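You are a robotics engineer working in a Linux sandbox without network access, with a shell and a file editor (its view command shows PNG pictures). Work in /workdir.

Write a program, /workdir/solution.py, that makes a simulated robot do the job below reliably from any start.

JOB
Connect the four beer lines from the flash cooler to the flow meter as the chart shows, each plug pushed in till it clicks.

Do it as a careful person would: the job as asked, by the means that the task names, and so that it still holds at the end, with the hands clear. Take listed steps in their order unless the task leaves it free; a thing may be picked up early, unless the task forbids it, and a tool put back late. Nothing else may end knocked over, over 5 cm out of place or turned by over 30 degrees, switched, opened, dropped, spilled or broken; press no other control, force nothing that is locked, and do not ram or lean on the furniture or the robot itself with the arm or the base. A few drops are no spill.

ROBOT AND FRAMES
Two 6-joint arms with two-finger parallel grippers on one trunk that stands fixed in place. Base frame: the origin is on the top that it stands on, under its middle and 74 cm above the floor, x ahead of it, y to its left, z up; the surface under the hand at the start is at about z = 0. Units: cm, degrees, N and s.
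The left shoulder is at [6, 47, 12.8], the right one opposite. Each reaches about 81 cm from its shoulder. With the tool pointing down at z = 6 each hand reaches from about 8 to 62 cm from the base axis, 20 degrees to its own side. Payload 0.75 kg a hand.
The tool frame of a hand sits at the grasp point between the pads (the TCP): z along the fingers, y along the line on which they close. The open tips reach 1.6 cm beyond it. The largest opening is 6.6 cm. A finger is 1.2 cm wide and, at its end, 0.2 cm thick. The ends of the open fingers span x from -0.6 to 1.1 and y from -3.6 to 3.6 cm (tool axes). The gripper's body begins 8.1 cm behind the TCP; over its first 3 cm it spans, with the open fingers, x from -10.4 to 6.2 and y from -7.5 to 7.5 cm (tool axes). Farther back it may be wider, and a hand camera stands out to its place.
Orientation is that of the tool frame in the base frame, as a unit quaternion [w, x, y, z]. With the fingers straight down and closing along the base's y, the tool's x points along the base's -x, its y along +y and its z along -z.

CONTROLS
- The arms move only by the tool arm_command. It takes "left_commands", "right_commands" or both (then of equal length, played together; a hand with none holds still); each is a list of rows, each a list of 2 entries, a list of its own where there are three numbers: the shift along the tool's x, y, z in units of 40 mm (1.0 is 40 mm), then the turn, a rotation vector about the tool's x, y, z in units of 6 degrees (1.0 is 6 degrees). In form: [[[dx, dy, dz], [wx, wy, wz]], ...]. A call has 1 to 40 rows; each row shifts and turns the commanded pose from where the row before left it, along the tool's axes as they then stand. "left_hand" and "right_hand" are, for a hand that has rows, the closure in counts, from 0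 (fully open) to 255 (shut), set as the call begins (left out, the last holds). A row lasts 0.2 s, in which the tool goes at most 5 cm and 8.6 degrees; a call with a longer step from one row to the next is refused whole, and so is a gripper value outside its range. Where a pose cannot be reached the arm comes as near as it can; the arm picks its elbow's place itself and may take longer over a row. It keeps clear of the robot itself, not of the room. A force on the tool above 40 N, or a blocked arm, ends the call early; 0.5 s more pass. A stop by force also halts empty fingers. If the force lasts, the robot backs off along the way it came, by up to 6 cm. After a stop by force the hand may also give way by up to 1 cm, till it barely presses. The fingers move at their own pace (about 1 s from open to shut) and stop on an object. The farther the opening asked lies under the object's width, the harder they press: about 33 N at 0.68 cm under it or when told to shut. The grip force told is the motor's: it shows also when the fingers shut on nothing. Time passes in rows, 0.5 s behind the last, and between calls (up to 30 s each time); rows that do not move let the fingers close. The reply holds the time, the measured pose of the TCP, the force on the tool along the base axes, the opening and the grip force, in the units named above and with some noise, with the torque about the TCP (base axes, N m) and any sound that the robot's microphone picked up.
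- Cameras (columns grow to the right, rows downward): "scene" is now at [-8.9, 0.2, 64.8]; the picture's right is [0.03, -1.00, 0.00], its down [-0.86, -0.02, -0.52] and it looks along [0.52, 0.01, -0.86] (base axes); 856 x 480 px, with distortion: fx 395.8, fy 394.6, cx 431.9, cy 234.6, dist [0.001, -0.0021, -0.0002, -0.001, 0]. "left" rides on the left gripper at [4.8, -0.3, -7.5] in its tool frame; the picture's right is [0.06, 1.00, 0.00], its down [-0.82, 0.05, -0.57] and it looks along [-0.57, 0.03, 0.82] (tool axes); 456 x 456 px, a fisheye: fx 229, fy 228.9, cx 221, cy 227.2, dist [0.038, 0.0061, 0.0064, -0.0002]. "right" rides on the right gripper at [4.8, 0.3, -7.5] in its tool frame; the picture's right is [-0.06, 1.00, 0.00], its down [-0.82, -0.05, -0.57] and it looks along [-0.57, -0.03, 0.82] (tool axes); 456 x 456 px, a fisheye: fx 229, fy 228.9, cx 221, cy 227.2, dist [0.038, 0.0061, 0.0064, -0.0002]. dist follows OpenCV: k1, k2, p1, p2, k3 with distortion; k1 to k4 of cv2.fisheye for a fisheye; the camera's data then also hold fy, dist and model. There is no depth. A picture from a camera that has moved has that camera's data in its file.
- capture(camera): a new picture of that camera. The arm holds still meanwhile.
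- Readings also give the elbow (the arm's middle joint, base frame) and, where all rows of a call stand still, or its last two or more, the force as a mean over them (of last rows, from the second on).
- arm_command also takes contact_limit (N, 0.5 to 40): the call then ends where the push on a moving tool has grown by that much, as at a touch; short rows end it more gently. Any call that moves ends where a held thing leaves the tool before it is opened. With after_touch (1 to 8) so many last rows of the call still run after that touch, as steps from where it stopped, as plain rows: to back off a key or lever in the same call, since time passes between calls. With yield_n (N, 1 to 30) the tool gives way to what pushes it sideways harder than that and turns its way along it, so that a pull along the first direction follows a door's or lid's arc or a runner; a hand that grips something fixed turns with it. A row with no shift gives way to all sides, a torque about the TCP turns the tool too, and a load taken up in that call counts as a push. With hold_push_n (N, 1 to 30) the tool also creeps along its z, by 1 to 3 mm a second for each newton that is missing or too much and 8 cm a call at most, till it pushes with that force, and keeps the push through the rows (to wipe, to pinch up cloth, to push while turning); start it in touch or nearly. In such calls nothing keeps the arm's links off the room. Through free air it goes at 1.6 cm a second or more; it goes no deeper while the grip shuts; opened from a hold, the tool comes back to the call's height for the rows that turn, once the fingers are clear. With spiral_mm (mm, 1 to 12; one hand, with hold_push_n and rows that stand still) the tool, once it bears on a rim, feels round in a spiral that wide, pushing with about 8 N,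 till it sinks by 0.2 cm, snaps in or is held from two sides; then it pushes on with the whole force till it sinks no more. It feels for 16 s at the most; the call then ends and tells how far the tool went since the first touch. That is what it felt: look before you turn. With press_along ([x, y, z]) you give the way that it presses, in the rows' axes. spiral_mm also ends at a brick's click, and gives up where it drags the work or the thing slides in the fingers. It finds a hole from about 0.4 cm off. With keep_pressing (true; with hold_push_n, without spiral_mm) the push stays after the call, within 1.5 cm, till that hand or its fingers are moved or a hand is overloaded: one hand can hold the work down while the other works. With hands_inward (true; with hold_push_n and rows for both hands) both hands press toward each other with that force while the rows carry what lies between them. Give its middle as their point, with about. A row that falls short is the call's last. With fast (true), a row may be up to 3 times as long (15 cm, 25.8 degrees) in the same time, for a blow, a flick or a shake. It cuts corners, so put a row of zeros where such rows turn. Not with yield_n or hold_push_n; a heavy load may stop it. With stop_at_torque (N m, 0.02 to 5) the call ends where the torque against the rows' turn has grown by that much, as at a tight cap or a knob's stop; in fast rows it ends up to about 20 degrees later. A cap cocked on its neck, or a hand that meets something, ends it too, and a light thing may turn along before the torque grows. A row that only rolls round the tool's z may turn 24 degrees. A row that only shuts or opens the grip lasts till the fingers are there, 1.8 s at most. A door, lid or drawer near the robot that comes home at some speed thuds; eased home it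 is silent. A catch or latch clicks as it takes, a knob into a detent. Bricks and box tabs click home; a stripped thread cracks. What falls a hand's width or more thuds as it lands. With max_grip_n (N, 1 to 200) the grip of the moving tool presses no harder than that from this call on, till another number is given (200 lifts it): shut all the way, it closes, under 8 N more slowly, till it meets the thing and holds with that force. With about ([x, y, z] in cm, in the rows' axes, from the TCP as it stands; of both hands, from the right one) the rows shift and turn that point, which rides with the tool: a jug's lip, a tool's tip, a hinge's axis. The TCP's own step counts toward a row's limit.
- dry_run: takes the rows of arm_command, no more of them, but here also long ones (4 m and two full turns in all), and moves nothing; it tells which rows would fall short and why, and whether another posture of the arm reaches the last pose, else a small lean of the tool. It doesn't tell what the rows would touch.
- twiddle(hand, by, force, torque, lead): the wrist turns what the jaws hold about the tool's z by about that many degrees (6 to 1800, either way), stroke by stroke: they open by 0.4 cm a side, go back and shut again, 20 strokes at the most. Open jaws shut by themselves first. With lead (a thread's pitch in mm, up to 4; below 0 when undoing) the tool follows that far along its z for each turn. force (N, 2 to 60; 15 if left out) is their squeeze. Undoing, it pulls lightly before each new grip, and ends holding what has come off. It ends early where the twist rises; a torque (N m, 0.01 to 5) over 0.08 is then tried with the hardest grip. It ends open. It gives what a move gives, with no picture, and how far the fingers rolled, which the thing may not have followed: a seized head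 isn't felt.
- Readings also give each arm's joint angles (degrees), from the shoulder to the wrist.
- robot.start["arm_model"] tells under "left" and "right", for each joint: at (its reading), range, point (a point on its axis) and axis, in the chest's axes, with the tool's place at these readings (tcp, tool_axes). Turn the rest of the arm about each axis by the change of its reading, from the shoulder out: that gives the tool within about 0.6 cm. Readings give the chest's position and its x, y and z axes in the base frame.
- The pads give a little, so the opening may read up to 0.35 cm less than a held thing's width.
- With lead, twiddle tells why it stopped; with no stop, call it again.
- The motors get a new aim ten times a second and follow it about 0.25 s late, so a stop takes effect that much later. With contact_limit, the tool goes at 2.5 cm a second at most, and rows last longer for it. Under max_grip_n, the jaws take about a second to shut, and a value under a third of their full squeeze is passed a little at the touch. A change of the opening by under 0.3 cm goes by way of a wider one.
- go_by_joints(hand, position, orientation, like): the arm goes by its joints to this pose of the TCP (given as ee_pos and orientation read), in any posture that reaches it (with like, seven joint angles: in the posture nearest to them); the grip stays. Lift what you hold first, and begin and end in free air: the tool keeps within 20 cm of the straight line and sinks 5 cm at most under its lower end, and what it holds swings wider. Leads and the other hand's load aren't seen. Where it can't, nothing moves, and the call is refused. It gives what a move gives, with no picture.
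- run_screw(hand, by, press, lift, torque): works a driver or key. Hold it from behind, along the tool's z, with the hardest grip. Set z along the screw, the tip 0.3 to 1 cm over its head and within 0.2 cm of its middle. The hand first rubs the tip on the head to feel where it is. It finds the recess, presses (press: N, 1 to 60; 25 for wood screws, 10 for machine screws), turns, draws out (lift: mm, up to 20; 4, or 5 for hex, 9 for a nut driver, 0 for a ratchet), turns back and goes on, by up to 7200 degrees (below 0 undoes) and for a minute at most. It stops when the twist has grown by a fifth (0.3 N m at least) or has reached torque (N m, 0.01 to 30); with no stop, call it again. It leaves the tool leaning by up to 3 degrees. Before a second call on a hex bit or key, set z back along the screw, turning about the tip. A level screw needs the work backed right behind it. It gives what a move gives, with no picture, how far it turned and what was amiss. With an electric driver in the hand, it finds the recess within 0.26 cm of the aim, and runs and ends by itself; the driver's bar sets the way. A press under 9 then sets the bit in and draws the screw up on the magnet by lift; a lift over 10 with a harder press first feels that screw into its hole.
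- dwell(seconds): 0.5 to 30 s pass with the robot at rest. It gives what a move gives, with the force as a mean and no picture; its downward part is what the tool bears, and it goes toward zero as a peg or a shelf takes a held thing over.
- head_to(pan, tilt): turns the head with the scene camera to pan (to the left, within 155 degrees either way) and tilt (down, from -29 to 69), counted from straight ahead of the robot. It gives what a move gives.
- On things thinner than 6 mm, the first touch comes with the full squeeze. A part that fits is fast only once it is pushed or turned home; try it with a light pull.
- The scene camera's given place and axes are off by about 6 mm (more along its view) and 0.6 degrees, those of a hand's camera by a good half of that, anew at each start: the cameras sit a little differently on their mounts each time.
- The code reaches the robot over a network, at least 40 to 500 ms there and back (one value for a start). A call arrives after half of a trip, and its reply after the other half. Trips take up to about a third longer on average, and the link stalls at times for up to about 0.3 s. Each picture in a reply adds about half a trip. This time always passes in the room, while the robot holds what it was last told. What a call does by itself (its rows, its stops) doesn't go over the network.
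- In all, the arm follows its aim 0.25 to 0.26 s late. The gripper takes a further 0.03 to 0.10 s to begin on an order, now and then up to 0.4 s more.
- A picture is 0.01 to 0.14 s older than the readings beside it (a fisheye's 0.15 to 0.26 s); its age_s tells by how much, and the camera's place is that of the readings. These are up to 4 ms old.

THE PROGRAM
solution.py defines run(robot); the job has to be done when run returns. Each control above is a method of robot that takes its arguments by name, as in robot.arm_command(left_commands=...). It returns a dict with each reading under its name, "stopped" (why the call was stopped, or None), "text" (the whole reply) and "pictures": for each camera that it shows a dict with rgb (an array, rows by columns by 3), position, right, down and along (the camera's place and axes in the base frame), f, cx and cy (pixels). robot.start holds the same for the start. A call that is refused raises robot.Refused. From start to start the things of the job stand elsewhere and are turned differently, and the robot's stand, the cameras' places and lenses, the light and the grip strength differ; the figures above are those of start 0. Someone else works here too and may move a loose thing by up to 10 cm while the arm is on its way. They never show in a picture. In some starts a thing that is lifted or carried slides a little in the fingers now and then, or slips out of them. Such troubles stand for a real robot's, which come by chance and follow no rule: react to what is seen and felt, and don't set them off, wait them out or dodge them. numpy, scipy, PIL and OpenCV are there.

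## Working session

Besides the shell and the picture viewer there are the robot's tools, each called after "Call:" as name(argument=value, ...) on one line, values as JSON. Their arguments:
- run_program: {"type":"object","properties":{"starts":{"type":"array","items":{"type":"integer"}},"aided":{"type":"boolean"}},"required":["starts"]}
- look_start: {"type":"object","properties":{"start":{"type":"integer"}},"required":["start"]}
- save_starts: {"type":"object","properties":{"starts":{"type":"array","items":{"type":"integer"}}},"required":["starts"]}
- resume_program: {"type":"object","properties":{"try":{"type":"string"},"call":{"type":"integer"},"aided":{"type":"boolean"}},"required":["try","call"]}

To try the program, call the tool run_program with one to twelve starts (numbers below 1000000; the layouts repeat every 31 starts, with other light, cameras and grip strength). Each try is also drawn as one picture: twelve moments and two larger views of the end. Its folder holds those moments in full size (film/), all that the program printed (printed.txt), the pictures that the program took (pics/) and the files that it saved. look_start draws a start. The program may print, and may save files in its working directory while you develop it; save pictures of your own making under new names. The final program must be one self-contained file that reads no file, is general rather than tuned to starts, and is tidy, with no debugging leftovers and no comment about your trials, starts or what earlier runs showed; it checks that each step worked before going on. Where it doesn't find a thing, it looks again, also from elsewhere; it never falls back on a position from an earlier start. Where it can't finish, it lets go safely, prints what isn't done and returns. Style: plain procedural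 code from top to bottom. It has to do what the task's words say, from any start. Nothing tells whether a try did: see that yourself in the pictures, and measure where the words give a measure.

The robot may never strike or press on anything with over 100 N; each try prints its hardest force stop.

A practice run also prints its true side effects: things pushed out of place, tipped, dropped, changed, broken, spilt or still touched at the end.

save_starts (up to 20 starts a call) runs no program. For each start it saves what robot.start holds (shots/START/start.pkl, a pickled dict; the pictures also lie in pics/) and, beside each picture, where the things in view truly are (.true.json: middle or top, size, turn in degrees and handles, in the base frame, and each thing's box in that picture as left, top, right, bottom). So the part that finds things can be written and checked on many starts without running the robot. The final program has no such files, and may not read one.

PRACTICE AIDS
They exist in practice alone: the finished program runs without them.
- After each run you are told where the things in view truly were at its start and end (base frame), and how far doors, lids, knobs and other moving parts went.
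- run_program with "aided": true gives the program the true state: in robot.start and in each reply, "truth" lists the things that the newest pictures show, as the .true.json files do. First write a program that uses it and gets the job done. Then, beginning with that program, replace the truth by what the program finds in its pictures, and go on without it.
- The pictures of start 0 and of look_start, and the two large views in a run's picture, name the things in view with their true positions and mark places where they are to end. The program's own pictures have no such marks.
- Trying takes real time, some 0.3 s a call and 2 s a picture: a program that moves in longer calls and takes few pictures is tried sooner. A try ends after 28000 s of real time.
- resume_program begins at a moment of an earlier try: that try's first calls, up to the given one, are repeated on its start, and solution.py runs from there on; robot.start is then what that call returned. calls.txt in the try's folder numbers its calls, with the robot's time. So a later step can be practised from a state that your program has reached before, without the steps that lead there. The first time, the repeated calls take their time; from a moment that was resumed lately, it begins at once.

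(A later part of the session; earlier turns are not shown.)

```bash
cd /workdir; ls; wc -l src/*; cat src/a_head.py src/e_socket.py
```

```text
__pycache__
dev
pics
runs
shots
solution.py
src
start0
   92 src/a_head.py
   83 src/b_geom.py
  170 src/c_plug.py
   28 src/d_hand.py
  107 src/e_socket.py
  234 src/g_move.py
  206 src/h_plan.py
  509 src/i_job.py
 1429 total
"""Connect the four beer lines from the flash cooler to the flow meter as the chart shows.

The head camera finds the sockets and the loose plugs. The hands lie a few degrees and up to 2 cm from
their readings, so every grasp and every insertion is aimed with the camera of the hand that does it.
A plug that cannot be taken straight to its socket is first laid elsewhere, or drawn out by its hose.

Lengths are in cm and angles in degrees. A frame is a 3 x 3 matrix whose columns are its axes.
A job is one end of one line: (colour, "cooler" or "meter").
"""
import itertools
from functools import partial

import cv2
import numpy as np
from scipy.spatial.transform import Rotation

UP = np.array([0.0, 0.0, 1.0])

# The chart: each line's socket in either unit, counted from the left (the meter has lager, ale, stout, cider).
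CHART = {"red": {"cooler": 0, "meter": 1}, "white": {"cooler": 1, "meter": 3},
         "yellow": {"cooler": 2, "meter": 0}, "blue": {"cooler": 3, "meter": 2}}
JOBS = list(itertools.product(CHART, ("meter", "cooler")))
MOST_STEPS = 48
# A plan scores up to 14 for room and reach, less for awkward leans. A poor one is a last resort.
GOOD_PLAN = 5
POOR_PLAN = -4

# A plug's frame sits in the middle of its eight-sided body: x toward the tip, z through the upper flat.
BODY_HALF = 1.3
BODY_RADIUS = 0.8
STEM_RADIUS = 0.38
TIP = 3.0
HOSE_RADIUS = 0.38
# How far from its socket a line reaches without being pulled taut.
LINE_REACH = 46.0
# Body, stem and ferrule as prisms: rear end, front end, radius, number of sides.
PLUG_PARTS = [(-BODY_HALF, BODY_HALF, BODY_RADIUS, 8), (BODY_HALF, TIP - 0.17, STEM_RADIUS, 16), (-2.15, -BODY_HALF, 0.5, 16)]
# The least match of a fitted plug with its picture.
GOOD_FIT = 0.41
# From this likeness on, what the head camera shows is surely a plug.
SURE = 0.55

# Each unit has a level row of four sockets, a grey ring around a dark bore each.
SOCKET_HEIGHT = 5.0
SOCKET_PITCH = 5.5
RING_RADIUS = 1.06
BORE_RADIUS = 0.41
# A stem slides in freely this far, and needs a push from there.
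FIRST_STOP = 1.25
# The tip sinks this much as the hand begins to press.
SAG = 0.08
# For each sighting of a bore, the places to try: aside from and above its middle.
BORE_SEARCH = (((0, 0), (0, 0)), ((0, 0), (0, 0.25), (0, -0.25)), ((0, 0), (0.25, 0), (-0.25, 0)))

# Boxes that the hands keep out of, from the middle of a unit's row: the unit itself, then what stands near it.
KEEP_OUT = {
    "cooler": [[[0, -11.3, -9], [30, 11.3, 13.5]], [[-50, 33, -9], [-25, 60, 13]], [[-16, 39, -9], [30, 90, 26]],
               [[3, 30, -9], [30, 60, 60]]],
    "meter": [[[0, -11.3, -9], [9, 11.3, 4.3]], [[8, -18, -9], [30, 18, 35]], [[8, -60, -9], [30, -12, 10]],
              [[-26.6, -60, -9], [-14.4, -23.3, 0.4]], [[-10, -60, -9], [6, -29.5, 0.4]]],
}
# The head's pole and the feet of the arms, in the base frame.
ROBOT_BOXES = [[[-15, -7, -4], [7, 7, 70]], [[-6, 39, -4], [15, 55, 10]], [[-6, -55, -4], [15, -39, 10]]]

HANDS = ("left", "right")
FULL_OPENING = 6.6
# The fingers end this far beyond the tool centre point, and that point is held this far above a plug's middle.
FINGER_END = 1.6
HOLD_HEIGHT = 1.2
# The open fingers take their last look from this far above a grasp.
HOVER = 3.2
# Balls (x, y, z, radius) in the tool's axes that fill one half of a hand: finger, rail, plate, camera and wrist.
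HAND_BALLS = [(0.2, 1.4, 1.3, 0.35), (0.1, 1.7, 0, 0.7), (0, 2, -1.7, 1), (0, 2.2, -3.6, 1.4), (0, 2.4, -6, 2),
              (1.5, 2, -9.6, 2), (-1.5, 2, -9.6, 2), (1.5, 5.8, -9.6, 2), (-1.5, 5.8, -9.6, 2),
              (-6, 0.8, -9.6, 1.9), (-8.8, 0.8, -9.6, 1.9), (4.6, 0.8, -8.8, 2.2),
              (0, 0, -13, 4.2), (0, 0, -16.5, 4.5), (0, 0, -20, 5)]
# The leans with which a hand may take a plug; the tall cooler needs the hand well back.
PITCHES = {"cooler": (45,), "meter": (22, 33, 45)}
ROLLS = (0, -10, 10, -20, 20, -30, 30, -38, 38)
PARK = {"left": np.array([24.0, 45, 28, 0, 0, 0]), "right": np.array([24.0, -42, 28, 0, 0, 0])}
# A careful move ends at a push of this many newtons, which is too little to draw a plug from its socket.
GENTLE = 12
# An arm gives way too much to push a plug home farther than this to the side of its shoulder.
PUSH_REACH = 46.0
# Pan and tilt of the head.
VIEWS = ((10, 57), (30, 66), (-15, 62), (10, 45))

# The joints that move, the angle by which each trails its aim, and its stiffness in N m a radian.
JOINTS = [0, 1, 3, 4, 5, 6]
DEAD_BAND = np.array([0.27, 0.5, 0.5, 0.12, 0.12, 0.3])
STIFFNESS = np.array([77.0, 400, 270, 58, 60, 15])
STRAIGHT_ELBOW = 15.0

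# ---------------------------------------------------------------- seeing sockets

def grey_image(picture):
    return np.sqrt(picture["rgb"].astype(np.float32).mean(2) * 128)


def socket_likeness(picture, free, centres):
    """How much each place looks like a dark bore in an even grey ring; free marks the pixels that count."""
    grey = grey_image(picture)

    def level(points):
        pixels = project(picture, centres[..., None, :] + points)
        values, weights = sample(grey, pixels), sample(free, pixels) + 1e-4
        mean = np.average(values, -1, weights)
        return mean, np.sqrt(np.average(np.square(values - mean[..., None]), -1, weights)), weights.mean(-1)

    bore, _, bore_seen = level(circle(0.55 * BORE_RADIUS, 6))
    ring, uneven, ring_seen = level(circle((BORE_RADIUS + RING_RADIUS) / 2 + 0.03, 12))
    return np.maximum(ring - bore - 1.5 * uneven, 0) / (ring + 10) * ramp(np.minimum(bore_seen, ring_seen), 0.1, 0.45)


def row_places(centres, frames):
    """The four sockets of rows with these middles and frames, from left to right."""
    steps = (1.5 - np.arange(4))[:, None] * SOCKET_PITCH
    return centres[..., None, :] + steps * frames[..., None, :, 1]


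def rows_in_scene(picture):
    """The middles of the cooler's and the meter's rows of sockets, or None. The meter's face is the dark one."""
    step = SOCKET_PITCH / 22
    grid = np.stack(np.meshgrid(np.arange(35, 70, step), np.arange(-40, 70, step), [SOCKET_HEIGHT]), -1)[:, :, 0]
    likeness = socket_likeness(picture, np.ones(picture["rgb"].shape[:2], np.float32), grid)
    likeness = cv2.dilate(likeness.astype(np.float32), np.ones((3, 3), np.uint8))
    scores = np.max([np.prod([np.roll(likeness, (22 * i - 33, round(slant * (i - 1.5))), (0, 1)) for i in range(4)], 0)
                     for slant in (-1.3, 0, 1.3)], 0) ** 0.25
    scores = cv2.blur(scores, (3, 3))
    middles = []
    for _ in range(2):
        if scores.max() < 0.05:
            return None
        middles.append(grid[np.unravel_index(scores.argmax(), scores.shape)])
        scores[np.abs(grid[..., 1] - middles[-1][1]) < 4 * SOCKET_PITCH] = 0
    between = np.array([[0, i * SOCKET_PITCH, 0] for i in (-1, 0, 1)])
    middles.sort(key=lambda middle: -sample(grey_image(picture), project(picture, middle + between)).mean())
    return {"cooler": middles[0], "meter": middles[1]}


def ring_match(picture, edges, centres, frames):
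    """How well sockets lie on the picture's edges: the sum along the rims of bore and ring, in pixels."""
    total = 0
    for radius in (BORE_RADIUS, RING_RADIUS):
        pixels = project(picture, centres[..., None, :] + circle(radius, 28) @ np.swapaxes(frames, -1, -2))
        span = (np.roll(pixels, -1, -2) - np.roll(pixels, 1, -2)) / 2
        slope = sample(edges, pixels)
        flux = slope[..., 0] * span[..., 1] - slope[..., 1] * span[..., 0]
        total += 1.5 * flux.sum(-1) if radius == BORE_RADIUS else np.maximum(-flux, 0.5 * flux).sum(-1)
    return total


def fit_row(picture, near):
    """The middle and frame of the row of sockets near a point, seen whole by a hand's camera, or None."""
    step = 0.15
    aside, up = np.arange(-16, 16, step), np.arange(-6, 6, step)
    grid = near + np.stack(np.meshgrid([0], aside, up, indexing="ij"), -1)[0]
    likeness = socket_likeness(picture, np.ones(picture["rgb"].shape[:2], np.float32), grid).astype(np.float32)
    tops = np.argwhere((likeness == cv2.dilate(likeness, np.ones((15, 15), np.uint8))) & (likeness > 0.1))
    spots = grid[tuple(tops[np.argsort(-likeness[tuple(tops.T)])[:8]].T)]
    fours = [np.array(four) for four in itertools.combinations(sorted(spots, key=lambda spot: -spot[1]), 4)]
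    if not fours:
        return None
    four = min(fours, key=lambda spots: np.abs(np.diff(spots, axis=0) + [0, SOCKET_PITCH, 0]).sum())
    if np.abs(np.diff(four, axis=0) + [0, SOCKET_PITCH, 0]).max() > 1.5 or np.abs(np.diff(four, 2, axis=0)).max() > 0.7:
        return None

    def poses(rows):
        return four.mean(0) + rows[:, :3], Rotation.from_euler("xz", rows[:, 3:], degrees=True).as_matrix()

    def near_spots(rows):
        return -np.square(project(picture, row_places(*poses(rows))) - project(picture, four)).sum((1, 2))

    def on_edges(rows):
        centres, frames = poses(rows)
        return ring_match(picture, edges, row_places(centres, frames), frames[:, None]).sum(1)

    edges = edge_field(grey_image(picture), 0.9, 2.0)
    best = search(near_spots, np.zeros(5), [2.5, 1, 1.5, 4, 5], 14)
    centres, frames = poses(search(on_edges, best, [0.15, 0.08, 0.1, 0.4, 0.8], 8)[None])
    return centres[0], frames[0]


def fit_socket(picture, free, near, frame, within, depth):
    """The middle of the socket near a point, or None. depth tells how far off the point may be along the view."""
    steps = np.arange(-within, within, 0.06)
    grid = near + np.stack(np.meshgrid([0], steps, steps), -1).reshape(-1, 3) @ frame.T
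    likeness = socket_likeness(picture, free, grid)
    if likeness.max() < 0.12:
        return None
    spot = grid[likeness > 0.9 * likeness.max()].mean(0)
    ways = np.array([unit(spot - picture["position"]), frame[:, 1], frame[:, 2]])
    edges = edge_field(grey_image(picture), 0.9, 2.0) * cv2.erode(free, np.ones((3, 3), np.uint8))[..., None]

    def score(rows):
        return ring_match(picture, edges, spot + rows @ ways, frame) - np.square(rows[:, 0] / depth)

    return spot + search(score, np.zeros(3), [depth, 0.12, 0.12], 8) @ ways
```

```bash
cd /workdir; cat src/i_job.py
```

```text
# ---------------------------------------------------------------- looking around

def unhook(rig, hand):
    """Free a finger from a line's loop: go where the loop is slack, and rise straight out of it."""
    middle, own_side = np.mean([row_of(rig, hand, name)[0] for name in KEEP_OUT], 0), np.sign(PARK[hand][1])
    for aside in (0, 4, 8, 12):
        low = np.array([middle[0] - 8, middle[1] + own_side * aside, 11, 0, 15, 0])
        poses = [low, shifted(low, [-4, 0, 19])]
        if route_score(rig, hand, poses) > 0:
            follow(rig, hand, poses, opening=3.0)
            return


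def swing_to_parking(rig, hand):
    """Take a hand that has no straight way to its parking place there by its joints."""
    arm, robot = rig[hand], rig["robot"]
    x, y, z, w = Rotation.from_matrix(tool_frame(PARK[hand])).as_quat().tolist()
    try:
        reply = robot.go_by_joints(hand=hand, position=PARK[hand][:3].tolist(), orientation=[w, x, y, z],
                                   like=np.insert(arm["parked"], 2, 0).tolist())
    except robot.Refused:
        return
    arm["aim"] = PARK[hand]
    take_readings(rig, reply)
    if reply["stopped"]:
        arm["aim"] = arm["pose"]


def park(rig, hand):
    """Raise the hand and take it to its place at the side, out of the head camera's view. Returns whether it got there."""
    arm, back = rig[hand], rig["rows"]["meter"][0] - 15
    for limit in (GENTLE, GENTLE, 1.5 * GENTLE, 2 * GENTLE):
        pose, arm["hindered"] = arm["pose"], False
        way_up = [shifted(pose, [-3 * (pose[0] > back), 0, 5]),
                  np.r_[min(pose[0], back), pose[1], 22, pose[3], min(pose[4], 30), pose[5]]] if pose[2] < 18 else []
        for pose in way_up + [PARK[hand]]:
            if not arm["hindered"]:
                move(rig, hand, pose, contact_limit=limit)
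        if np.linalg.norm(arm["pose"][:3] - PARK[hand][:3]) < 5:
            return True
        (unhook if arm["hindered"] else swing_to_parking)(rig, hand)
    print(f"The {hand} hand is held back and cannot go on.")
    return False


def look_over_table(rig, view):
    """Keep a new picture from the head camera, taken with the head turned to this view."""
    if view != rig["view"]:
        rig["robot"].head_to(pan=view[0], tilt=view[1])
        rig["robot"].dwell(seconds=0.5)
    rig["view"], rig["scene"] = view, rig["robot"].capture(camera="scene")["pictures"]["scene"]
    rig["masks"] = colour_masks(rig["scene"])


def calibrate(rig, hand):
    """Find where the hand's camera sits, from its view of the open fingers over the table."""
    arm = rig[hand]
    picture = rig["robot"].capture(camera=hand)["pictures"][hand]
    return camera_offset(picture, arm["pose"][:3], tool_frame(arm["pose"]), arm["width"])


def survey(rig, hand, name):
    """Find a unit's row of sockets with a hand's camera, from as many places as it takes."""
    middle, inward = rig["rows"][name], -1 if hand == "left" else 1
    for back, aside in ((12, 0), (12, -5), (14, -9), (15, 0), (10, -3)):
        pose = np.array([middle[0] - back, middle[1] + inward * aside, 14, 0, 45, 0])
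        if route_score(rig, hand, [shifted(pose, [-4, 0, 6]), pose]) < 3:
            continue
        if move(rig, hand, shifted(pose, [-4, 0, 6])) and follow(rig, hand, [pose], 3.0):
            row = fit_row(look(rig, hand), middle)
            if row and np.linalg.norm(row[0] - middle) < 7:
                rig[hand]["rows"][name] = row
                rig[hand]["offset"] = np.mean([row[0] - rig["rows"][key] for key, row in rig[hand]["rows"].items()], 0)
                return


def still_plugged(rig, job):
    """Whether the head camera sees its line's colour right in front of a job's socket."""
    around = np.array(list(itertools.product(np.arange(-3, 0, 0.3), np.arange(-2, 2.1, 0.3), [0])))
    return sample(rig["masks"][job[0]], project(rig["scene"], socket_in_scene(rig, job) + around)).mean() > 0.14


def loose_plugs(rig, colour):
    """A line's loose plugs in the head camera's picture, as {job: (score, centre, yaw)}."""
    middle, found = np.mean(list(rig["rows"].values()), 0), []
    taken = [project(rig["scene"], socket_in_scene(rig, job) - [1.5, 0, 0]) for job in rig["plugged"] if job[0] == colour]
    for score, centre, yaw in find_plugs(rig["scene"], rig["masks"], colour, middle - [25, 0, 0], 52):
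        behind = any(centre[0] > row[0] + 1.5 and abs(centre[1] - row[1]) < 13 for row in rig["rows"].values())
        in_socket = any(np.linalg.norm(project(rig["scene"], centre) - pixel) < 12 for pixel in taken)
        score *= 0.6 ** sum(other == colour and np.linalg.norm(place - centre) < 3 for other, place in rig["misses"])
        if score > 0.3 and not behind and not in_socket and centre[0] < middle[0] + 10:
            found.append((score, centre, yaw))
    found.sort(key=lambda plug: -plug[0])
    jobs = [job for job in JOBS if job[0] == colour and job not in rig["plugged"]]
    choices = [dict(zip(order, found)) for order in itertools.permutations(jobs)]
    return min(choices, key=lambda plugs: sum(score ** 4 * (centre[1] - rig["rows"][job[1]][1]) ** 2
                                              for job, (score, centre, _) in plugs.items()))


# ---------------------------------------------------------------- taking a plug and putting it down

def plug_on_table(picture, colour, centre, yaw, searching):
    """The centre and yaw of the plug that a hand's picture shows at a place or, searching, near it; or None."""
    guesses = [(centre, yaw)]
    if searching:
        found = find_plugs(picture, colour_masks(picture), colour, centre, 6)
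        guesses = [(spot, way) for _, spot, way in found if abs(wrapped(way - yaw)) < 40][:4]
    for spot, way in guesses:
        view = unit(spot - picture["position"])
        fits = [fit_plug(picture, colour, spot - nearer * view, turn("ZX", [way, rolled]), [0.8, 0.6, 0.6, 8, 5, 10])
                for nearer, rolled in ((0, 0), (1, 0), (0.5, 22.5))]
        spot, frame, quality = max(fits, key=lambda fit: fit[2])
        if quality > GOOD_FIT:
            return spot, yaw + wrapped(heading(frame[:, 0]) - yaw)
    return None


def hose_on_table(picture, colour, centre, yaw, searching):
    """The nearest point of the hose that a hand's picture shows near a place, and its yaw; or None."""
    found = find_hose(picture, colour_masks(picture), colour, centre, 5 if searching else 2)
    if not found:
        return None
    _, spot, way = min(found, key=lambda place: np.linalg.norm(place[1] - centre) - 3 * place[0])
    axis = turn("z", way)[:, 0]
    return spot + axis * np.clip((centre - spot) @ axis, -1, 1), yaw + wrapped(2 * (way - yaw)) / 2


def held_plug(rig, hand, picture, colour, hold):
    """The held plug's centre and frame in the tool's axes, or None. It may have slid or dipped since its last hold."""
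    tcp, tool = rig[hand]["pose"][:3], tool_frame(rig[hand]["pose"])
    centre, frame, fits = tcp + tool @ hold[0], tool @ hold[1], []

    def worth(fit):
        return fit[2] - 0.05 * np.linalg.norm(fit[0] - centre) - 0.15 * np.linalg.norm(fit[1][:, 0] - frame[:, 0])

    for slips, least in (([(0, 0), (0.5, 0), (-0.5, 0), (0, 7), (0, -7)], GOOD_FIT + 0.04),
                         (itertools.product((-2, -1, 0, 1), (-18, 0, 18)), GOOD_FIT)):
        fits += [fit_plug(picture, colour, centre + slid * frame[:, 0], frame @ turn("y", dipped), [0.5, 0.15, 0.3, 4, 5, 1.5])
                 for slid, dipped in slips]
        best = max(fits, key=worth)
        if best[2] > least:
            return tool.T @ (best[0] - tcp), tool.T @ best[1]
    return None


def holding(rig, hand, radius=BODY_RADIUS):
    """Whether the fingers are shut on something as thick as a plug's body, or on something of this radius."""
    return -0.42 < rig[hand]["width"] - 2 * radius < 0.2


def aim_grasp(rig, plan, colour):
    """Bring the open fingers above what a plan is to take, by sight. Returns its centre and the grasp, or None."""
    hand, grasp, seen = plan["hand"], plan["down"][-1], (plan["centre"], plan["yaw"])
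    arm, turned, sight = rig[hand], grasp[3] - plan["yaw"], hose_on_table if plan["kind"] == "pull" else plug_on_table
    if not (move(rig, hand, plan["down"][0], opening=2.6) and follow(rig, hand, plan["down"][1:2])):
        return None
    seen = sight(look(rig, hand), colour, *seen, True)
    if seen is None:
        rig["misses"].append((colour, plan["centre"] - arm["offset"] * [1, 1, 0]))
        return None
    for looks in range(3):
        misread = np.clip(seen[0] - plan["centre"], -1.5, 1.5)
        grasps = [hold_pose(seen[0], seen[1] + turned, grasp[4], grasp[5] + more) for more in (0, -5, 5, -10, 10, -15, 15)]
        grasp = next((pose for pose in grasps if abs(pose[5]) < 39
                      and clearance(rig, hand, [shifted(raised(pose, up), -misread) for up in (HOVER, 0)]) > -0.2), None)
        if grasp is None:
            return None
        if looks and np.linalg.norm(np.cross(arm["pose"][:3] - grasp[:3], slant(grasp))) < 0.6:
            break
        if not follow(rig, hand, [raised(grasp, HOVER)], 1.5):
            return None
        if looks < 2:
            seen = sight(look(rig, hand), colour, *seen, False) or seen
    return seen[0], grasp


def pick_up(rig, plan, colour):
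    """Shut the fingers on what a plan is to take. Returns its centre and frame in the tool's axes, or None.

    A hose may lie on others, so it is also tried higher up.
    A plug that is to be pushed into its socket has to lie well between the fingers.
    """
    hand, radius = plan["hand"], HOSE_RADIUS if plan["kind"] == "pull" else BODY_RADIUS
    aimed = aim_grasp(rig, plan, colour)
    if aimed is None:
        return None
    centre, grasp = aimed
    follow(rig, hand, [raised(grasp, height) for height in (2.1, 1.3)], 1.0)
    touch_down(rig, hand, 2.8)
    set_opening(rig, hand, 2 * radius + 0.25)
    touch_down(rig, hand, 1.6, max(radius / 2 - 0.009 * abs(grasp[5]), 0.15))
    set_opening(rig, hand, 0)
    for _ in range(3 * (plan["kind"] == "pull")):
        if rig[hand]["width"] < 0.34:
            set_opening(rig, hand, 1.8)
            follow(rig, hand, [raised(rig[hand]["pose"], 1.2)], 1.0)
            set_opening(rig, hand, 0)
    if not holding(rig, hand, radius):
        return None
    tool = tool_frame(grasp)
    hold = tool.T @ (centre - grasp[:3]), tool.T @ turn("ZX", [grasp[3], grasp[5]])
    if plan["kind"] != "plug in":
        return hold
    seen = held_plug(rig, hand, look(rig, hand), colour, hold)
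    if seen is None:
        return None
    ahead, aside, above = (seen[0] - hold[0]) @ hold[1]
    return seen if abs(ahead) < 1.0 and abs(aside) < 0.5 and -1.87 < seen[0] @ hold[1][:, 2] and above < 0.8 else None


def drawn_off(pose):
    """The pose at which the fingers are clear of whatever lay between them at this one."""
    return shifted(pose, 2 * UP - 2 * tool_frame(pose)[:, 2])


def let_go(rig, hand):
    set_opening(rig, hand, 3.0)
    move(rig, hand, drawn_off(rig[hand]["pose"]), 1.0)


def lay_down(rig, hand):
    """Lower what the hand holds to the table, clear of the units, and let go of it."""
    pose, back = rig[hand]["pose"], rig["rows"]["meter"][0] - 14
    if pose[0] > back + 3 and pose[2] > 4:
        follow(rig, hand, [shifted(pose, [back - 4 - pose[0], 0, 1])], 1.5)
    pose = rig[hand]["pose"]
    follow(rig, hand, [np.r_[pose[:2], min(pose[2], 5), pose[3:]]], 1.5)
    touch_down(rig, hand, 4.5)
    let_go(rig, hand)


# ---------------------------------------------------------------- plugging in

def finger_gap(rig, hand, picture, hold):
    """A mask of the pixels that show what lies beyond the shut fingers and their plug."""
    arm = rig[hand]
    tcp, tool, side = arm["pose"][:3], tool_frame(arm["pose"]), arm["width"] / 2 + 0.12
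    depths = np.linspace(-6, 4, 12)
    gap = np.array([[-1.05, side, z] for z in depths] + [[-1.05, -side, z] for z in depths[::-1]])
    parts = ((-BODY_HALF, BODY_RADIUS + 0.08), (BODY_HALF, BODY_RADIUS + 0.08), (TIP, STEM_RADIUS + 0.05))
    plug = hold[0] + np.concatenate([circle(radius, 16) + [along, 0, 0] for along, radius in parts]) @ hold[1].T
    free = np.zeros(picture["rgb"].shape[:2], np.uint8)
    cv2.fillPoly(free, [np.rint(project(picture, tcp + gap @ tool.T)).astype(np.int32)], 1)
    for points in (plug[:32], plug[16:]):
        cv2.fillPoly(free, [cv2.convexHull(np.rint(project(picture, tcp + points @ tool.T)).astype(np.int32))], 0)
    return free.astype(np.float32)


def tip_of(hold):
    return hold[0] + TIP * hold[1][:, 0]


def bring_tip(rig, hand, hold, place, tool):
    """Move the held plug's tip to a place near the sockets. Returns whether it got there, still held."""
    return bring(rig, hand, tip_of(hold), place, tool) and holding(rig, hand)


def levelled(job, hold, tool):
    """The tool's frame, pitched so that the held plug is near level; None if that would take too much."""
    pose, rise = pose_of(np.zeros(3), tool, 0), np.degrees(np.arcsin((tool @ hold[1])[2, 0]))
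    wanted = pose[4] - rise + np.clip(rise, -6, 10)
    pose[4] = np.clip(wanted, min(PITCHES[job[1]]) - 4, 55)
    return tool_frame(pose) if abs(pose[4] - wanted) < 6 else None


def sight_socket(rig, hand, job, hold, near, touching):
    """The plug's hold and the middle of the job's socket near a place, each as the hand's camera sees it or None.

    While the plug's tip is touching the unit, that gives the socket's distance.
    """
    picture, frame = look(rig, hand), row_of(rig, hand, job[1])[1]
    hold = held_plug(rig, hand, picture, job[0], hold)
    if hold is None:
        return None, None
    if touching:
        near = near + frame[:, 0] * ((tool_point(rig[hand], tip_of(hold)) - near) @ frame[:, 0])
    within, depth = (1.6, 0.02) if touching else (2.5, 1.0)
    return hold, fit_socket(picture, finger_gap(rig, hand, picture, hold), near, frame, within, depth)


def touch_face(rig, hand, hold, place, way, tool):
    """Set the held plug's tip lightly against a unit at a place. Returns whether the hand got there."""
    arm = rig[hand]
    if not all(bring_tip(rig, hand, hold, place - back * way, tool) for back in (2.2, 1.2)):
        return False
    for _ in range(3):
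        touch(rig, hand, 3.0 * way)
        touched = arm["pose"]
        press(rig, hand, touched, tip_of(hold), way, 4)
        if (arm["pose"][:3] - touched[:3]) @ way < 0.3:
            break
    return True


def back_off(rig, hand, way):
    relax(rig, hand)
    move(rig, hand, shifted(rig[hand]["pose"], -1.2 * way), 1.0)


def slide_in(rig, hand, hold, goal, way, tool):
    """Feed the held plug's tip to a place on a unit's face and push lightly. Returns whether its stem went in."""
    arm, tip, stray = rig[hand], tip_of(hold), np.zeros(3)
    for back in (1.9, 1.3, 0.8, 0.35):
        if not bring_tip(rig, hand, hold, goal - back * way + stray, tool):
            return False
        stray = 0.35 * (back < 1) * np.cross(way, np.cross(tool_point(arm, tip) - goal, way))
    line, depth = pose_of(goal + stray - tool @ tip, tool, 0), -0.1
    for force in (0, 3, 6, 9, 12):
        stuck = force > 3 and depth < 0.3
        press(rig, hand, shifted(line, min(depth + 0.4, FIRST_STOP) * way), tip, way, force - stuck, shakes=8 * stuck)
        depth = (tool_point(arm, tip) - goal) @ way
        if depth > FIRST_STOP - 0.25 or force > 3 and depth < 0.45 or not holding(rig, hand):
            break
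    return depth > 0.7 and holding(rig, hand)


def enter_socket(rig, hand, job, hold):
    """Find a job's socket past the held plug and slide the plug's stem into it. Returns the last hold, or None."""
    frame, socket, tool = row_of(rig, hand, job[1])[1], socket_of(rig, hand, job), tool_frame(rig[hand]["pose"])
    way, up = frame[:, 0], frame[:, 2]
    for aside in (0, 1.3, -1.3):
        if not bring_tip(rig, hand, hold, socket + frame @ [-4.5, aside, -1.3], tool):
            return None
        hold, seen = sight_socket(rig, hand, job, hold, socket, False)
        if hold is None or seen is not None:
            break
    if seen is None:
        return None
    for places in BORE_SEARCH:
        socket, tool = socket if seen is None else seen, levelled(job, hold, tool)
        if tool is None or not touch_face(rig, hand, hold, socket - 0.9 * up, way, tool):
            return None
        hold, seen = sight_socket(rig, hand, job, hold, socket, True)
        back_off(rig, hand, way)
        if hold is None:
            return None
        for aside, above in places if seen is not None else ():
            if slide_in(rig, hand, hold, seen + frame @ [0, aside, above + SAG], way, tool):
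                return hold
            back_off(rig, hand, way)
    return None


def push_till_click(rig, hand, pose, point, way, forces):
    """Push ever harder on a plug that the hand meets at a pose, until there is a click. Returns whether there was one."""
    arm, home = rig[hand], shifted(pose, 0.45 * way)
    for force in forces:
        missed = (arm["pose"][:3] - home[:3]) @ way > 1.5
        if rig["clicked"] or missed or np.linalg.norm(arm["force"]) > 33 or not press(rig, hand, home, point, way, force):
            break
    relax(rig, hand)
    return rig["clicked"]


def push_home(rig, hand, job, hold):
    """Push a plug whose stem is in its socket till it clicks; if need be, from behind its body. Returns whether it did.

    A plug that does not click is drawn out again.
    """
    arm, way, corner = rig[hand], row_of(rig, hand, job[1])[1][:, 0], np.array([-0.6, 0, FINGER_END])
    tool, rear = tool_frame(arm["pose"]), tool_point(arm, tip_of(hold)) - (TIP + BODY_HALF) * way
    if push_till_click(rig, hand, arm["pose"], hold[0], way, (16, 21, 25)):
        return True
    for _ in range(2):
        set_opening(rig, hand, 2.3)
        for back in (2.2, 1.6, 1.1):
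            bring(rig, hand, corner, rear - back * way, tool)
        set_opening(rig, hand, 1.05)
        bring(rig, hand, corner, rear - 0.6 * way, tool)
        if push_till_click(rig, hand, pose_of(rear - tool @ corner, tool, 0), corner, way, (4, 12, 20, 25, 29, 32)):
            return True
    set_opening(rig, hand, 0)
    move(rig, hand, shifted(arm["pose"], -3 * way), 1.0)
    return False


def push_again(rig, job):
    """Make sure of a plug that is in: take it as it was held, and push once more."""
    hand, seat = rig["plugged"][job]
    above = drawn_off(seat)
    poses = [shifted(above, [-12, 0, 9]), shifted(above, [-3, 0, 4]), above, seat]
    if move(rig, hand, poses[0], opening=3.0) and follow(rig, hand, poses[1:], 1.0):
        set_opening(rig, hand, 0)
        if holding(rig, hand):
            rig["clicked"] = False
            push_till_click(rig, hand, rig[hand]["pose"], np.zeros(3), row_of(rig, hand, job[1])[1][:, 0], (16, 21, 25))
        let_go(rig, hand)


# ---------------------------------------------------------------- the job

def carry_out(rig, job, plan):
    """Take a plug or its hose, and plug it in or lay it elsewhere as the plan says. Returns whether that went well."""
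    hand, radius = plan["hand"], HOSE_RADIUS if plan["kind"] == "pull" else BODY_RADIUS
    hold = pick_up(rig, plan, job[0])
    if hold is None:
        let_go(rig, hand)
        return False
    poses = [raised(rig[hand]["pose"], 7)] + plan["across"][1:]
    carried = all(follow(rig, hand, [pose]) and holding(rig, hand, radius) for pose in poses)
    if carried and plan["kind"] == "plug in":
        rig["clicked"] = False
        hold = enter_socket(rig, hand, job, hold)
        seat = shifted(rig[hand]["pose"], [0.3, 0, 0])
        if hold is not None and push_home(rig, hand, job, hold):
            rig["plugged"][job] = hand, seat
            let_go(rig, hand)
            return True
    if rig[hand]["width"] > 0.3:
        lay_down(rig, hand)
    return carried and plan["kind"] != "plug in"


def covered_plugs(rig, job, plugs):
    """How many loose plugs of other lines would come to lie under the hose from a job's socket."""
    socket, angles = socket_in_scene(rig, job), np.linspace(0, np.pi / 2, 10)[:, None]
    middle = (socket + socket_in_scene(rig, other_end(job))) / 2
    arch = middle + np.cos(angles) * (socket - middle) + np.sin(angles) * [-18, 0, 0]
    return sum(np.linalg.norm((arch - centre)[:, :2], axis=1).min() < 5
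               for other, (_, centre, _) in plugs.items() if other[0] != job[0])


def next_step(rig, plugs, unseen_too):
    """The job to work on next and its plan, or None.

    Plugs go first that cover no others and that lie near the units. A plug that fails is moved, then pulled.
    """
    def urgency(job):
        score, centre, _ = plugs[job]
        return rig["tries"][job] // 4, score < SURE, covered_plugs(rig, job, plugs), rig["setbacks"][job] // 2, -centre[0]

    planners = [plan_plugging, plan_moving, plan_pulling]
    for job in sorted(plugs, key=urgency):
        first, poor = (0, 0, 1, 2)[rig["setbacks"][job] % 4], None
        for planner in planners[first:] + planners[:first]:
            plan = planner(rig, job, *plugs[job][1:])
            if plan and plan["score"] > POOR_PLAN:
                return job, plan
            poor = poor or plan
        if poor:
            return job, poor
    for job in sorted(JOBS, key=rig["tries"].get):
        plan = unseen_too and job not in rig["plugged"] and plan_pulling(rig, job, None, None)
        if plan:
            return job, plan
    return None


def prepare(rig):
    """Park the hands, set their cameras and find the sockets. Returns whether both units were found."""
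    for hand in HANDS:
        first = calibrate(rig, hand)
        move(rig, hand, PARK[hand], 4.0, FULL_OPENING)
        rig[hand]["parked"] = rig[hand]["joints"]
        rig[hand]["camera"] = max(first, calibrate(rig, hand), key=lambda fit: fit[1])[0]
    for view in VIEWS:
        look_over_table(rig, view)
        rig["rows"] = rows_in_scene(rig["scene"])
        if rig["rows"]:
            break
    else:
        return False
    for hand, names in (("left", ("cooler", "meter")), ("right", ("meter",))):
        for name in names:
            survey(rig, hand, name)
        park(rig, hand)
    return True


def connect_lines(rig):
    """Work step by step, with a new look before each, till all plugs are in or nothing more can be done.

    At the end, the plugs whose lines may have been tugged get another push.
    """
    idle = 0
    for _ in range(MOST_STEPS):
        look_over_table(rig, VIEWS[idle % len(VIEWS)])
        if not idle:
            rig["plugged"] = {job: seat for job, seat in rig["plugged"].items() if still_plugged(rig, job)}
        if len(rig["plugged"]) == len(JOBS) or idle == 2 * len(VIEWS):
            break
        plugs = {job: plug for colour in CHART for job, plug in loose_plugs(rig, colour).items()}
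        step = next_step(rig, plugs, idle >= len(VIEWS))
        idle = 0 if step else idle + 1
        if step:
            job, plan = step
            rig["tries"][job] += 1
            if carry_out(rig, job, plan):
                rig["setbacks"][job] = 0
            else:
                rig["setbacks"][job] += 1
                rig["failures"].append((job, plan["hand"], plan["down"][-1]))
            if not park(rig, plan["hand"]):
                return
    for job in sorted(rig["tugged"] & set(rig["plugged"])):
        push_again(rig, job)
        if not park(rig, rig["plugged"][job][0]):
            return


def run(robot):
    rig = make_rig(robot)
    if prepare(rig):
        connect_lines(rig)
    for colour, name in JOBS:
        if (colour, name) not in rig["plugged"]:
            print(f"Not done: the {colour} line is not plugged into the {name}.")
```

```bash
cd /workdir; cat src/b_geom.py src/d_hand.py src/g_move.py
```

```text
# ---------------------------------------------------------------- geometry and cameras

def turn(axis, degrees):
    return Rotation.from_euler(axis, degrees, degrees=True).as_matrix()


def unit(vectors):
    return vectors / np.linalg.norm(vectors, axis=-1, keepdims=True)


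def heading(vector):
    return float(np.degrees(np.arctan2(vector[1], vector[0])))


def camera_axes(picture):
    return np.array([picture["right"], picture["down"], picture["along"]], float).T


def project(picture, points):
    """Pixels (column, row) of points in the base frame."""
    x, y, z = np.moveaxis((points - picture["position"]) @ camera_axes(picture), -1, 0)
    k = picture["dist"]
    if picture["model"] == "fisheye":
        radius = np.hypot(x, y) + 1e-9
        angle = np.arctan2(radius, z)
        t = angle * angle
        scale = angle * (1 + t * (k[0] + t * (k[1] + t * (k[2] + t * k[3])))) / radius
        u, v = x * scale, y * scale
    else:
        x, y = x / np.maximum(z, 1e-3), y / np.maximum(z, 1e-3)
        t = np.minimum(x * x + y * y, 4.0)
        scale = 1 + t * (k[0] + t * (k[1] + t * k[4]))
        u = x * scale + 2 * k[2] * x * y + k[3] * (t + 2 * x * x)
        v = y * scale + 2 * k[3] * x * y + k[2] * (t + 2 * y * y)
    return np.stack([picture["f"] * u + picture["cx"], picture["fy"] * v + picture["cy"]], -1)


def rays(picture, pixels):
    """Directions in the base frame in which these pixels look."""
    matrix = np.array([[picture["f"], 0, picture["cx"]], [0, picture["fy"], picture["cy"]], [0, 0, 1]])
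    lens = cv2.fisheye if picture["model"] == "fisheye" else cv2
    flat = lens.undistortPoints(np.array(pixels, float).reshape(-1, 1, 2), matrix, np.array(picture["dist"], float))
    return unit(np.c_[flat.reshape(-1, 2), np.ones(len(flat))] @ camera_axes(picture).T)


def sample(image, pixels):
    """Values of a float image at pixels of any shape; 0 outside it."""
    flat = pixels.reshape(-1, 2).astype(np.float32)
    grid = np.concatenate([flat, np.zeros((-len(flat) % 1024, 2), np.float32)]).reshape(-1, 1024, 2)
    values = cv2.remap(image, grid, None, cv2.INTER_LINEAR)
    return values.reshape(grid.shape[0] * 1024, -1)[:len(flat)].reshape(pixels.shape[:-1] + image.shape[2:])


def ramp(values, low, high):
    return np.clip((values - low) / (high - low), 0, 1)


def edge_field(image, blur, floor):
    """The gradient of each of an image's channels in turn, scaled so that any clear edge has a strength near 1."""
    smooth = cv2.GaussianBlur(image, (0, 0), blur)
    field = np.stack([cv2.Scharr(smooth, -1, 1, 0), cv2.Scharr(smooth, -1, 0, 1)], -1).reshape(*image.shape[:2], -1) / 32
    peak = cv2.dilate(np.linalg.norm(field, axis=2), np.ones((5, 5), np.uint8))
    return field / (cv2.GaussianBlur(peak, (0, 0), 1.5) + floor / blur)[..., None]


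def circle(radius, count):
    """Points around the x axis."""
    angles = np.linspace(0, 2 * np.pi, count, endpoint=False)
    return radius * np.stack([0 * angles, np.cos(angles), np.sin(angles)], 1)


def search(score, start, spread, rounds, count=500):
    """Maximise score, which takes rows of parameters, by drawing ever closer around the best rows."""
    draws = np.random.default_rng(0)
    mean, cover = np.array(start, float), np.diag(np.square(spread))
    for _ in range(rounds):
        rows = draws.multivariate_normal(mean, cover, count)
        best = rows[np.argsort(-score(rows))[:count // 10]]
        cover = 0.8 * (best - mean).T @ (best - mean) / len(best) + 0.1 * cover
        mean = best.mean(0)
    return mean


def camera_offset(picture, tcp, tool, width):
    """How far a hand's camera sits from its given place, in tool axes, judged by the open fingertips.

    Returns the offset and the share of the fingertips' outline that matches.
    """
    rgb = picture["rgb"].astype(np.float32)
    dullness = 2 * rgb.min(2) - 3 * rgb.max(2)
    outline = np.array([[-1.05, 0.55], [0.0, -0.02], [0.9, -0.02], [0.35, 1.95]])
    along = np.linspace(0.1, 0.9, 6)[:, None]

    def match(offsets):
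        total = length = 0
        for side in (-1, 1):
            points = np.c_[outline[:, 0], side * (width / 2 + outline[:, 1]), np.full(4, FINGER_END)]
            pixels = project(picture, tcp + (points - offsets[:, None]) @ tool.T)
            span = np.diff(pixels, axis=1)
            slope = sample(edges, pixels[:, :-1, None] + along * span[:, :, None]).mean(2)
            total += side * (slope[..., 1] * span[..., 0] - slope[..., 0] * span[..., 1]).sum(1)
            length += np.linalg.norm(span, axis=2).sum(1)
        return total / length

    offset = np.zeros(3)
    for blur, spread in ((3.0, 0.4), (1.0, 0.1)):
        edges = edge_field(dullness, blur, 6.0)
        offset = search(match, offset, [spread] * 3, 6)
    return offset, float(match(offset[None])[0])


# ---------------------------------------------------------------- arms
# A pose is [x, y, z, yaw, pitch, roll]. At zero angles the fingers point down; pitch leans their tips
# toward yaw, which is the way a held plug points, and roll turns the hand about that way.

def tool_frame(pose):
    return Rotation.from_euler("ZXY", [pose[3], pose[5], 180 - pose[4]], degrees=True).as_matrix()


def wrapped(angle):
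    return (angle + 180) % 360 - 180


def shifted(pose, shift):
    return pose + np.r_[shift, 0, 0, 0]


def slant(pose):
    """The upward direction that runs midway between the fingers of a rolled hand."""
    return turn("ZX", [pose[3], pose[5]]) @ UP


def raised(pose, height):
    return shifted(pose, height * slant(pose))


def pose_of(position, frame, yaw_near):
    yaw, roll, lean = Rotation.from_matrix(frame).as_euler("ZXY", degrees=True)
    return np.r_[position, yaw_near + wrapped(yaw - yaw_near), wrapped(180 - lean), roll]


def arm_chain(start, hand):
    """An arm's joint axes, ranges and tool in the base frame, as they stand at the start."""
    model, chest = start["arm_model"][hand], np.array(start["chest axes"], float)
    chain = {name: np.array(model[name], float)[JOINTS] for name in ("at", "range", "point", "axis")}
    chain["point"] = chain["point"] @ chest + start["chest position"]
    chain["axis"] = unit(chain["axis"] @ chest)
    chain["tcp"] = np.array(model["tcp"]) @ chest + start["chest position"]
    chain["tool"] = Rotation.from_matrix((np.array(model["tool_axes"]) @ chest).T).as_matrix()
    return chain


def forward(chain, joints):
    """The tool's position and frame at these joint angles, and its motion for a radian of each joint."""
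    turns = Rotation.from_rotvec(chain["axis"] * (joints - chain["at"])[:, None], degrees=True).as_matrix()
    frame, shift, points, axes = np.eye(3), np.zeros(3), [], []
    for point, axis, rotation in zip(chain["point"], chain["axis"], turns):
        points.append(frame @ point + shift)
        axes.append(frame @ axis)
        shift = shift + frame @ (point - rotation @ point)
        frame = frame @ rotation
    position = frame @ chain["tcp"] + shift
    return position, frame @ chain["tool"], np.c_[np.cross(axes, position - np.array(points)), 20 * np.array(axes)].T


def inverse(chain, joints, pose):
    """The joint angles near the given ones that put the tool at a pose, or None."""
    wanted = tool_frame(pose)
    for _ in range(25):
        position, frame, motion = forward(chain, joints)
        error = np.r_[pose[:3] - position, 20 * Rotation.from_matrix(wanted @ frame.T).as_rotvec()]
        if np.linalg.norm(error) < 0.005:
            return joints
        step = np.degrees(np.linalg.solve(motion.T @ motion + 0.3 * np.eye(6), motion.T @ error))
        joints = joints + step * min(1, 20 / np.abs(step).max())
    return None


def between(first, last, step, swing):
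    """Poses on the straight way from first (left out) to last, at most step cm and swing degrees apart."""
    change = last - first
    count = int(max(np.linalg.norm(change[:3]) / step, np.linalg.norm(change[3:]) / swing)) + 1
    return [first + change * (i + 1) / count for i in range(count)]


def route_margin(chain, joints, poses):
    """By how many degrees the arm stays off its stops, its full stretch and a straight wrist along a route."""
    margin = np.inf
    for first, last in zip(poses, poses[1:]):
        for pose in between(first, last, 10, 20):
            joints = inverse(chain, joints, pose)
            if joints is None:
                return -np.inf
            margin = min(margin, *(joints - chain["range"][:, 0]), *(chain["range"][:, 1] - joints),
                         (joints[2] - STRAIGHT_ELBOW) / 2, joints[4] - 5)
            if margin < 0:
                return margin
    return margin


def take_readings(rig, reply):
    for hand in HANDS:
        arm = rig[hand]
        w, x, y, z = reply[hand + "_orientation"]
        arm["pose"] = pose_of(reply[hand + "_ee_pos"], Rotation.from_quat([x, y, z, w]).as_matrix(), arm["aim"][3])
        coarse = np.array(reply[hand + "_joint angles"], float)[JOINTS]
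        fine = inverse(arm["chain"], coarse, arm["pose"])
        arm["joints"] = coarse if fine is None else fine
        arm["width"], arm["force"] = reply[hand + "_width"], np.array(reply[hand + "_contact_force"])
    rig["clicked"] |= any(line.startswith("heard") and ("snap" in line or "click" in line)
                          for line in reply["text"].splitlines())


def command(rig, hand, poses, opening=None, **options):
    """Send the hand's aim through these poses, a row each. Returns whether nothing stopped it."""
    arm, robot, rows = rig[hand], rig["robot"], []
    for first, last in zip([arm["aim"]] + poses, poses):
        frame = tool_frame(first)
        swing = Rotation.from_matrix(frame.T @ tool_frame(last)).as_rotvec(degrees=True)
        rows.append([((last[:3] - first[:3]) @ frame / 4).tolist(), (swing / 6).tolist()])
    if opening is not None:
        options[hand + "_hand"] = round(255 * (1 - opening / FULL_OPENING))
    for first in range(0, len(rows), 40):
        try:
            reply = robot.arm_command(**{hand + "_commands": rows[first:first + 40]}, **options)
        except robot.Refused:
            return False
        arm["aim"] = poses[first:first + 40][-1]
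        take_readings(rig, reply)
        if reply["stopped"]:
            arm["aim"], arm["lead"], arm["hindered"] = arm["pose"], np.zeros(6), True
            return False
    return True


def aim_with_lead(arm, joints, lead):
    return pose_of(*forward(arm["chain"], joints + lead)[:2], arm["aim"][3])


def move(rig, hand, pose, step=3.0, opening=None, **options):
    """Go straight to a pose through free air. Returns whether the hand got there unhindered.

    A joint trails its aim by its dead band, so the aim leads by that much in the way the joint is going.
    What stops the hand on its way may be a line, so the plugs that are in then count as tugged.
    """
    arm = rig[hand]
    before = near_end = joints = arm["joints"]
    for passed in between(arm["pose"], pose, 4, 10):
        near_end, joints = joints, inverse(arm["chain"], joints, passed)
        if joints is None:
            return False
    way = np.sign(joints - near_end) * (np.abs(joints - near_end) > 0.025)
    lead = np.where(way == 0, arm["lead"], way * DEAD_BAND)
    aim = aim_with_lead(arm, joints, lead)
    aim[3] = pose[3] + wrapped(aim[3] - pose[3])
    poses = between(arm["aim"], aim, step, min(2.2 * step + 1, 6.7))
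    poses[-1:] = [(poses[-2] + 2 * aim) / 3, aim, aim] if len(poses) > 1 else [aim, aim]
    if not command(rig, hand, poses, opening, **options):
        rig["tugged"].update(rig["plugged"])
        return False
    moved = (arm["joints"] - before) * way > 0.06
    arm["lead"] = np.where(moved, lead, np.clip(joints + lead - arm["joints"], -DEAD_BAND, DEAD_BAND))
    arm["aim"] = aim_with_lead(arm, arm["joints"], arm["lead"])
    return bool(np.linalg.norm(arm["pose"][:3] - pose[:3]) < 2.5)


def follow(rig, hand, poses, step=2.0, opening=None):
    """Go through these poses slowly, and stop at whatever holds the hand back. Returns whether it got through."""
    return all(move(rig, hand, pose, step, opening, contact_limit=GENTLE) for pose in poses)


def bring(rig, hand, point, place, tool):
    """Move a point given in the tool's axes to a place, with the tool in this frame. Returns whether it got there."""
    return move(rig, hand, pose_of(place - tool @ point, tool, 0), 1.0)


def tool_point(arm, point):
    """Where a point given in the tool's axes is now."""
    return arm["pose"][:3] + tool_frame(arm["pose"]) @ point


def press(rig, hand, pose, point, way, force, shakes=0):
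    """Aim so that the hand, if something holds it at a pose, pushes there with a force along way and no other.

    Shaking the joints across their dead bands lets the hand give way to the sides.
    Returns whether the arm could push so hard.
    """
    arm = rig[hand]
    joints = inverse(arm["chain"], arm["joints"], pose)
    if joints is None:
        return False
    _, frame, motion = forward(arm["chain"], joints)
    torques = motion.T @ np.r_[way, np.cross(frame @ point, way) / 20] * force / 100
    going = np.sign(np.linalg.lstsq(motion, np.r_[way, 0, 0, 0], rcond=None)[0])
    swings = 1.3 * np.sign(np.sin(np.outer(np.arange(shakes) + 0.3, [3.1, 1.6, 2.1, 2.6, 1.3, 1.9])))
    poses = [arm["aim"]]
    for signs in [*swings, going]:
        aim = aim_with_lead(arm, joints, np.degrees(torques / STIFFNESS) + signs * DEAD_BAND)
        poses += between(poses[-1], aim, 0.6, 2.5) + [aim]
    return command(rig, hand, poses[1:] + poses[-1:] * (0 if force < 15 else 4))


def relax(rig, hand):
    """Stop pushing, without moving the hand."""
    arm = rig[hand]
    command(rig, hand, between(arm["aim"], arm["pose"], 0.8, 3))
    arm["lead"] = np.zeros(6)


def touch(rig, hand, shift):
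    """Shift the hand until it meets something. Returns whether it did."""
    aim = rig[hand]["aim"]
    return not command(rig, hand, between(aim, shifted(aim, shift), 0.2, 5), contact_limit=4)


def touch_down(rig, hand, depth, ease=0.4):
    """Lower the hand by at most depth until it meets something, then ease off."""
    if touch(rig, hand, -depth * slant(rig[hand]["aim"])):
        command(rig, hand, [raised(rig[hand]["aim"], ease)])


def set_opening(rig, hand, opening):
    command(rig, hand, [rig[hand]["aim"]] * 5, opening)


def look(rig, hand):
    """A picture from a hand's camera, with the camera's place corrected."""
    picture = dict(rig["robot"].capture(camera=hand)["pictures"][hand])
    picture["position"] = picture["position"] + tool_frame(rig[hand]["pose"]) @ rig[hand]["camera"]
    return picture


def make_rig(robot):
    """All that the program knows: of each hand its chain, aim and readings, and of the job how far it has come."""
    rig = {"robot": robot, "view": None, "clicked": False, "plugged": {}, "tugged": set(), "misses": [], "failures": [],
           "tries": dict.fromkeys(JOBS, 0), "setbacks": dict.fromkeys(JOBS, 0)}
    for hand in HANDS:
        rig[hand] = {"chain": arm_chain(robot.start, hand), "aim": np.zeros(6), "lead": np.zeros(6),
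                     "hindered": False, "camera": np.zeros(3), "offset": np.zeros(3), "rows": {}}
    take_readings(rig, robot.start)
    for hand in HANDS:
        rig[hand]["aim"] = rig[hand]["pose"]
    return rig
```

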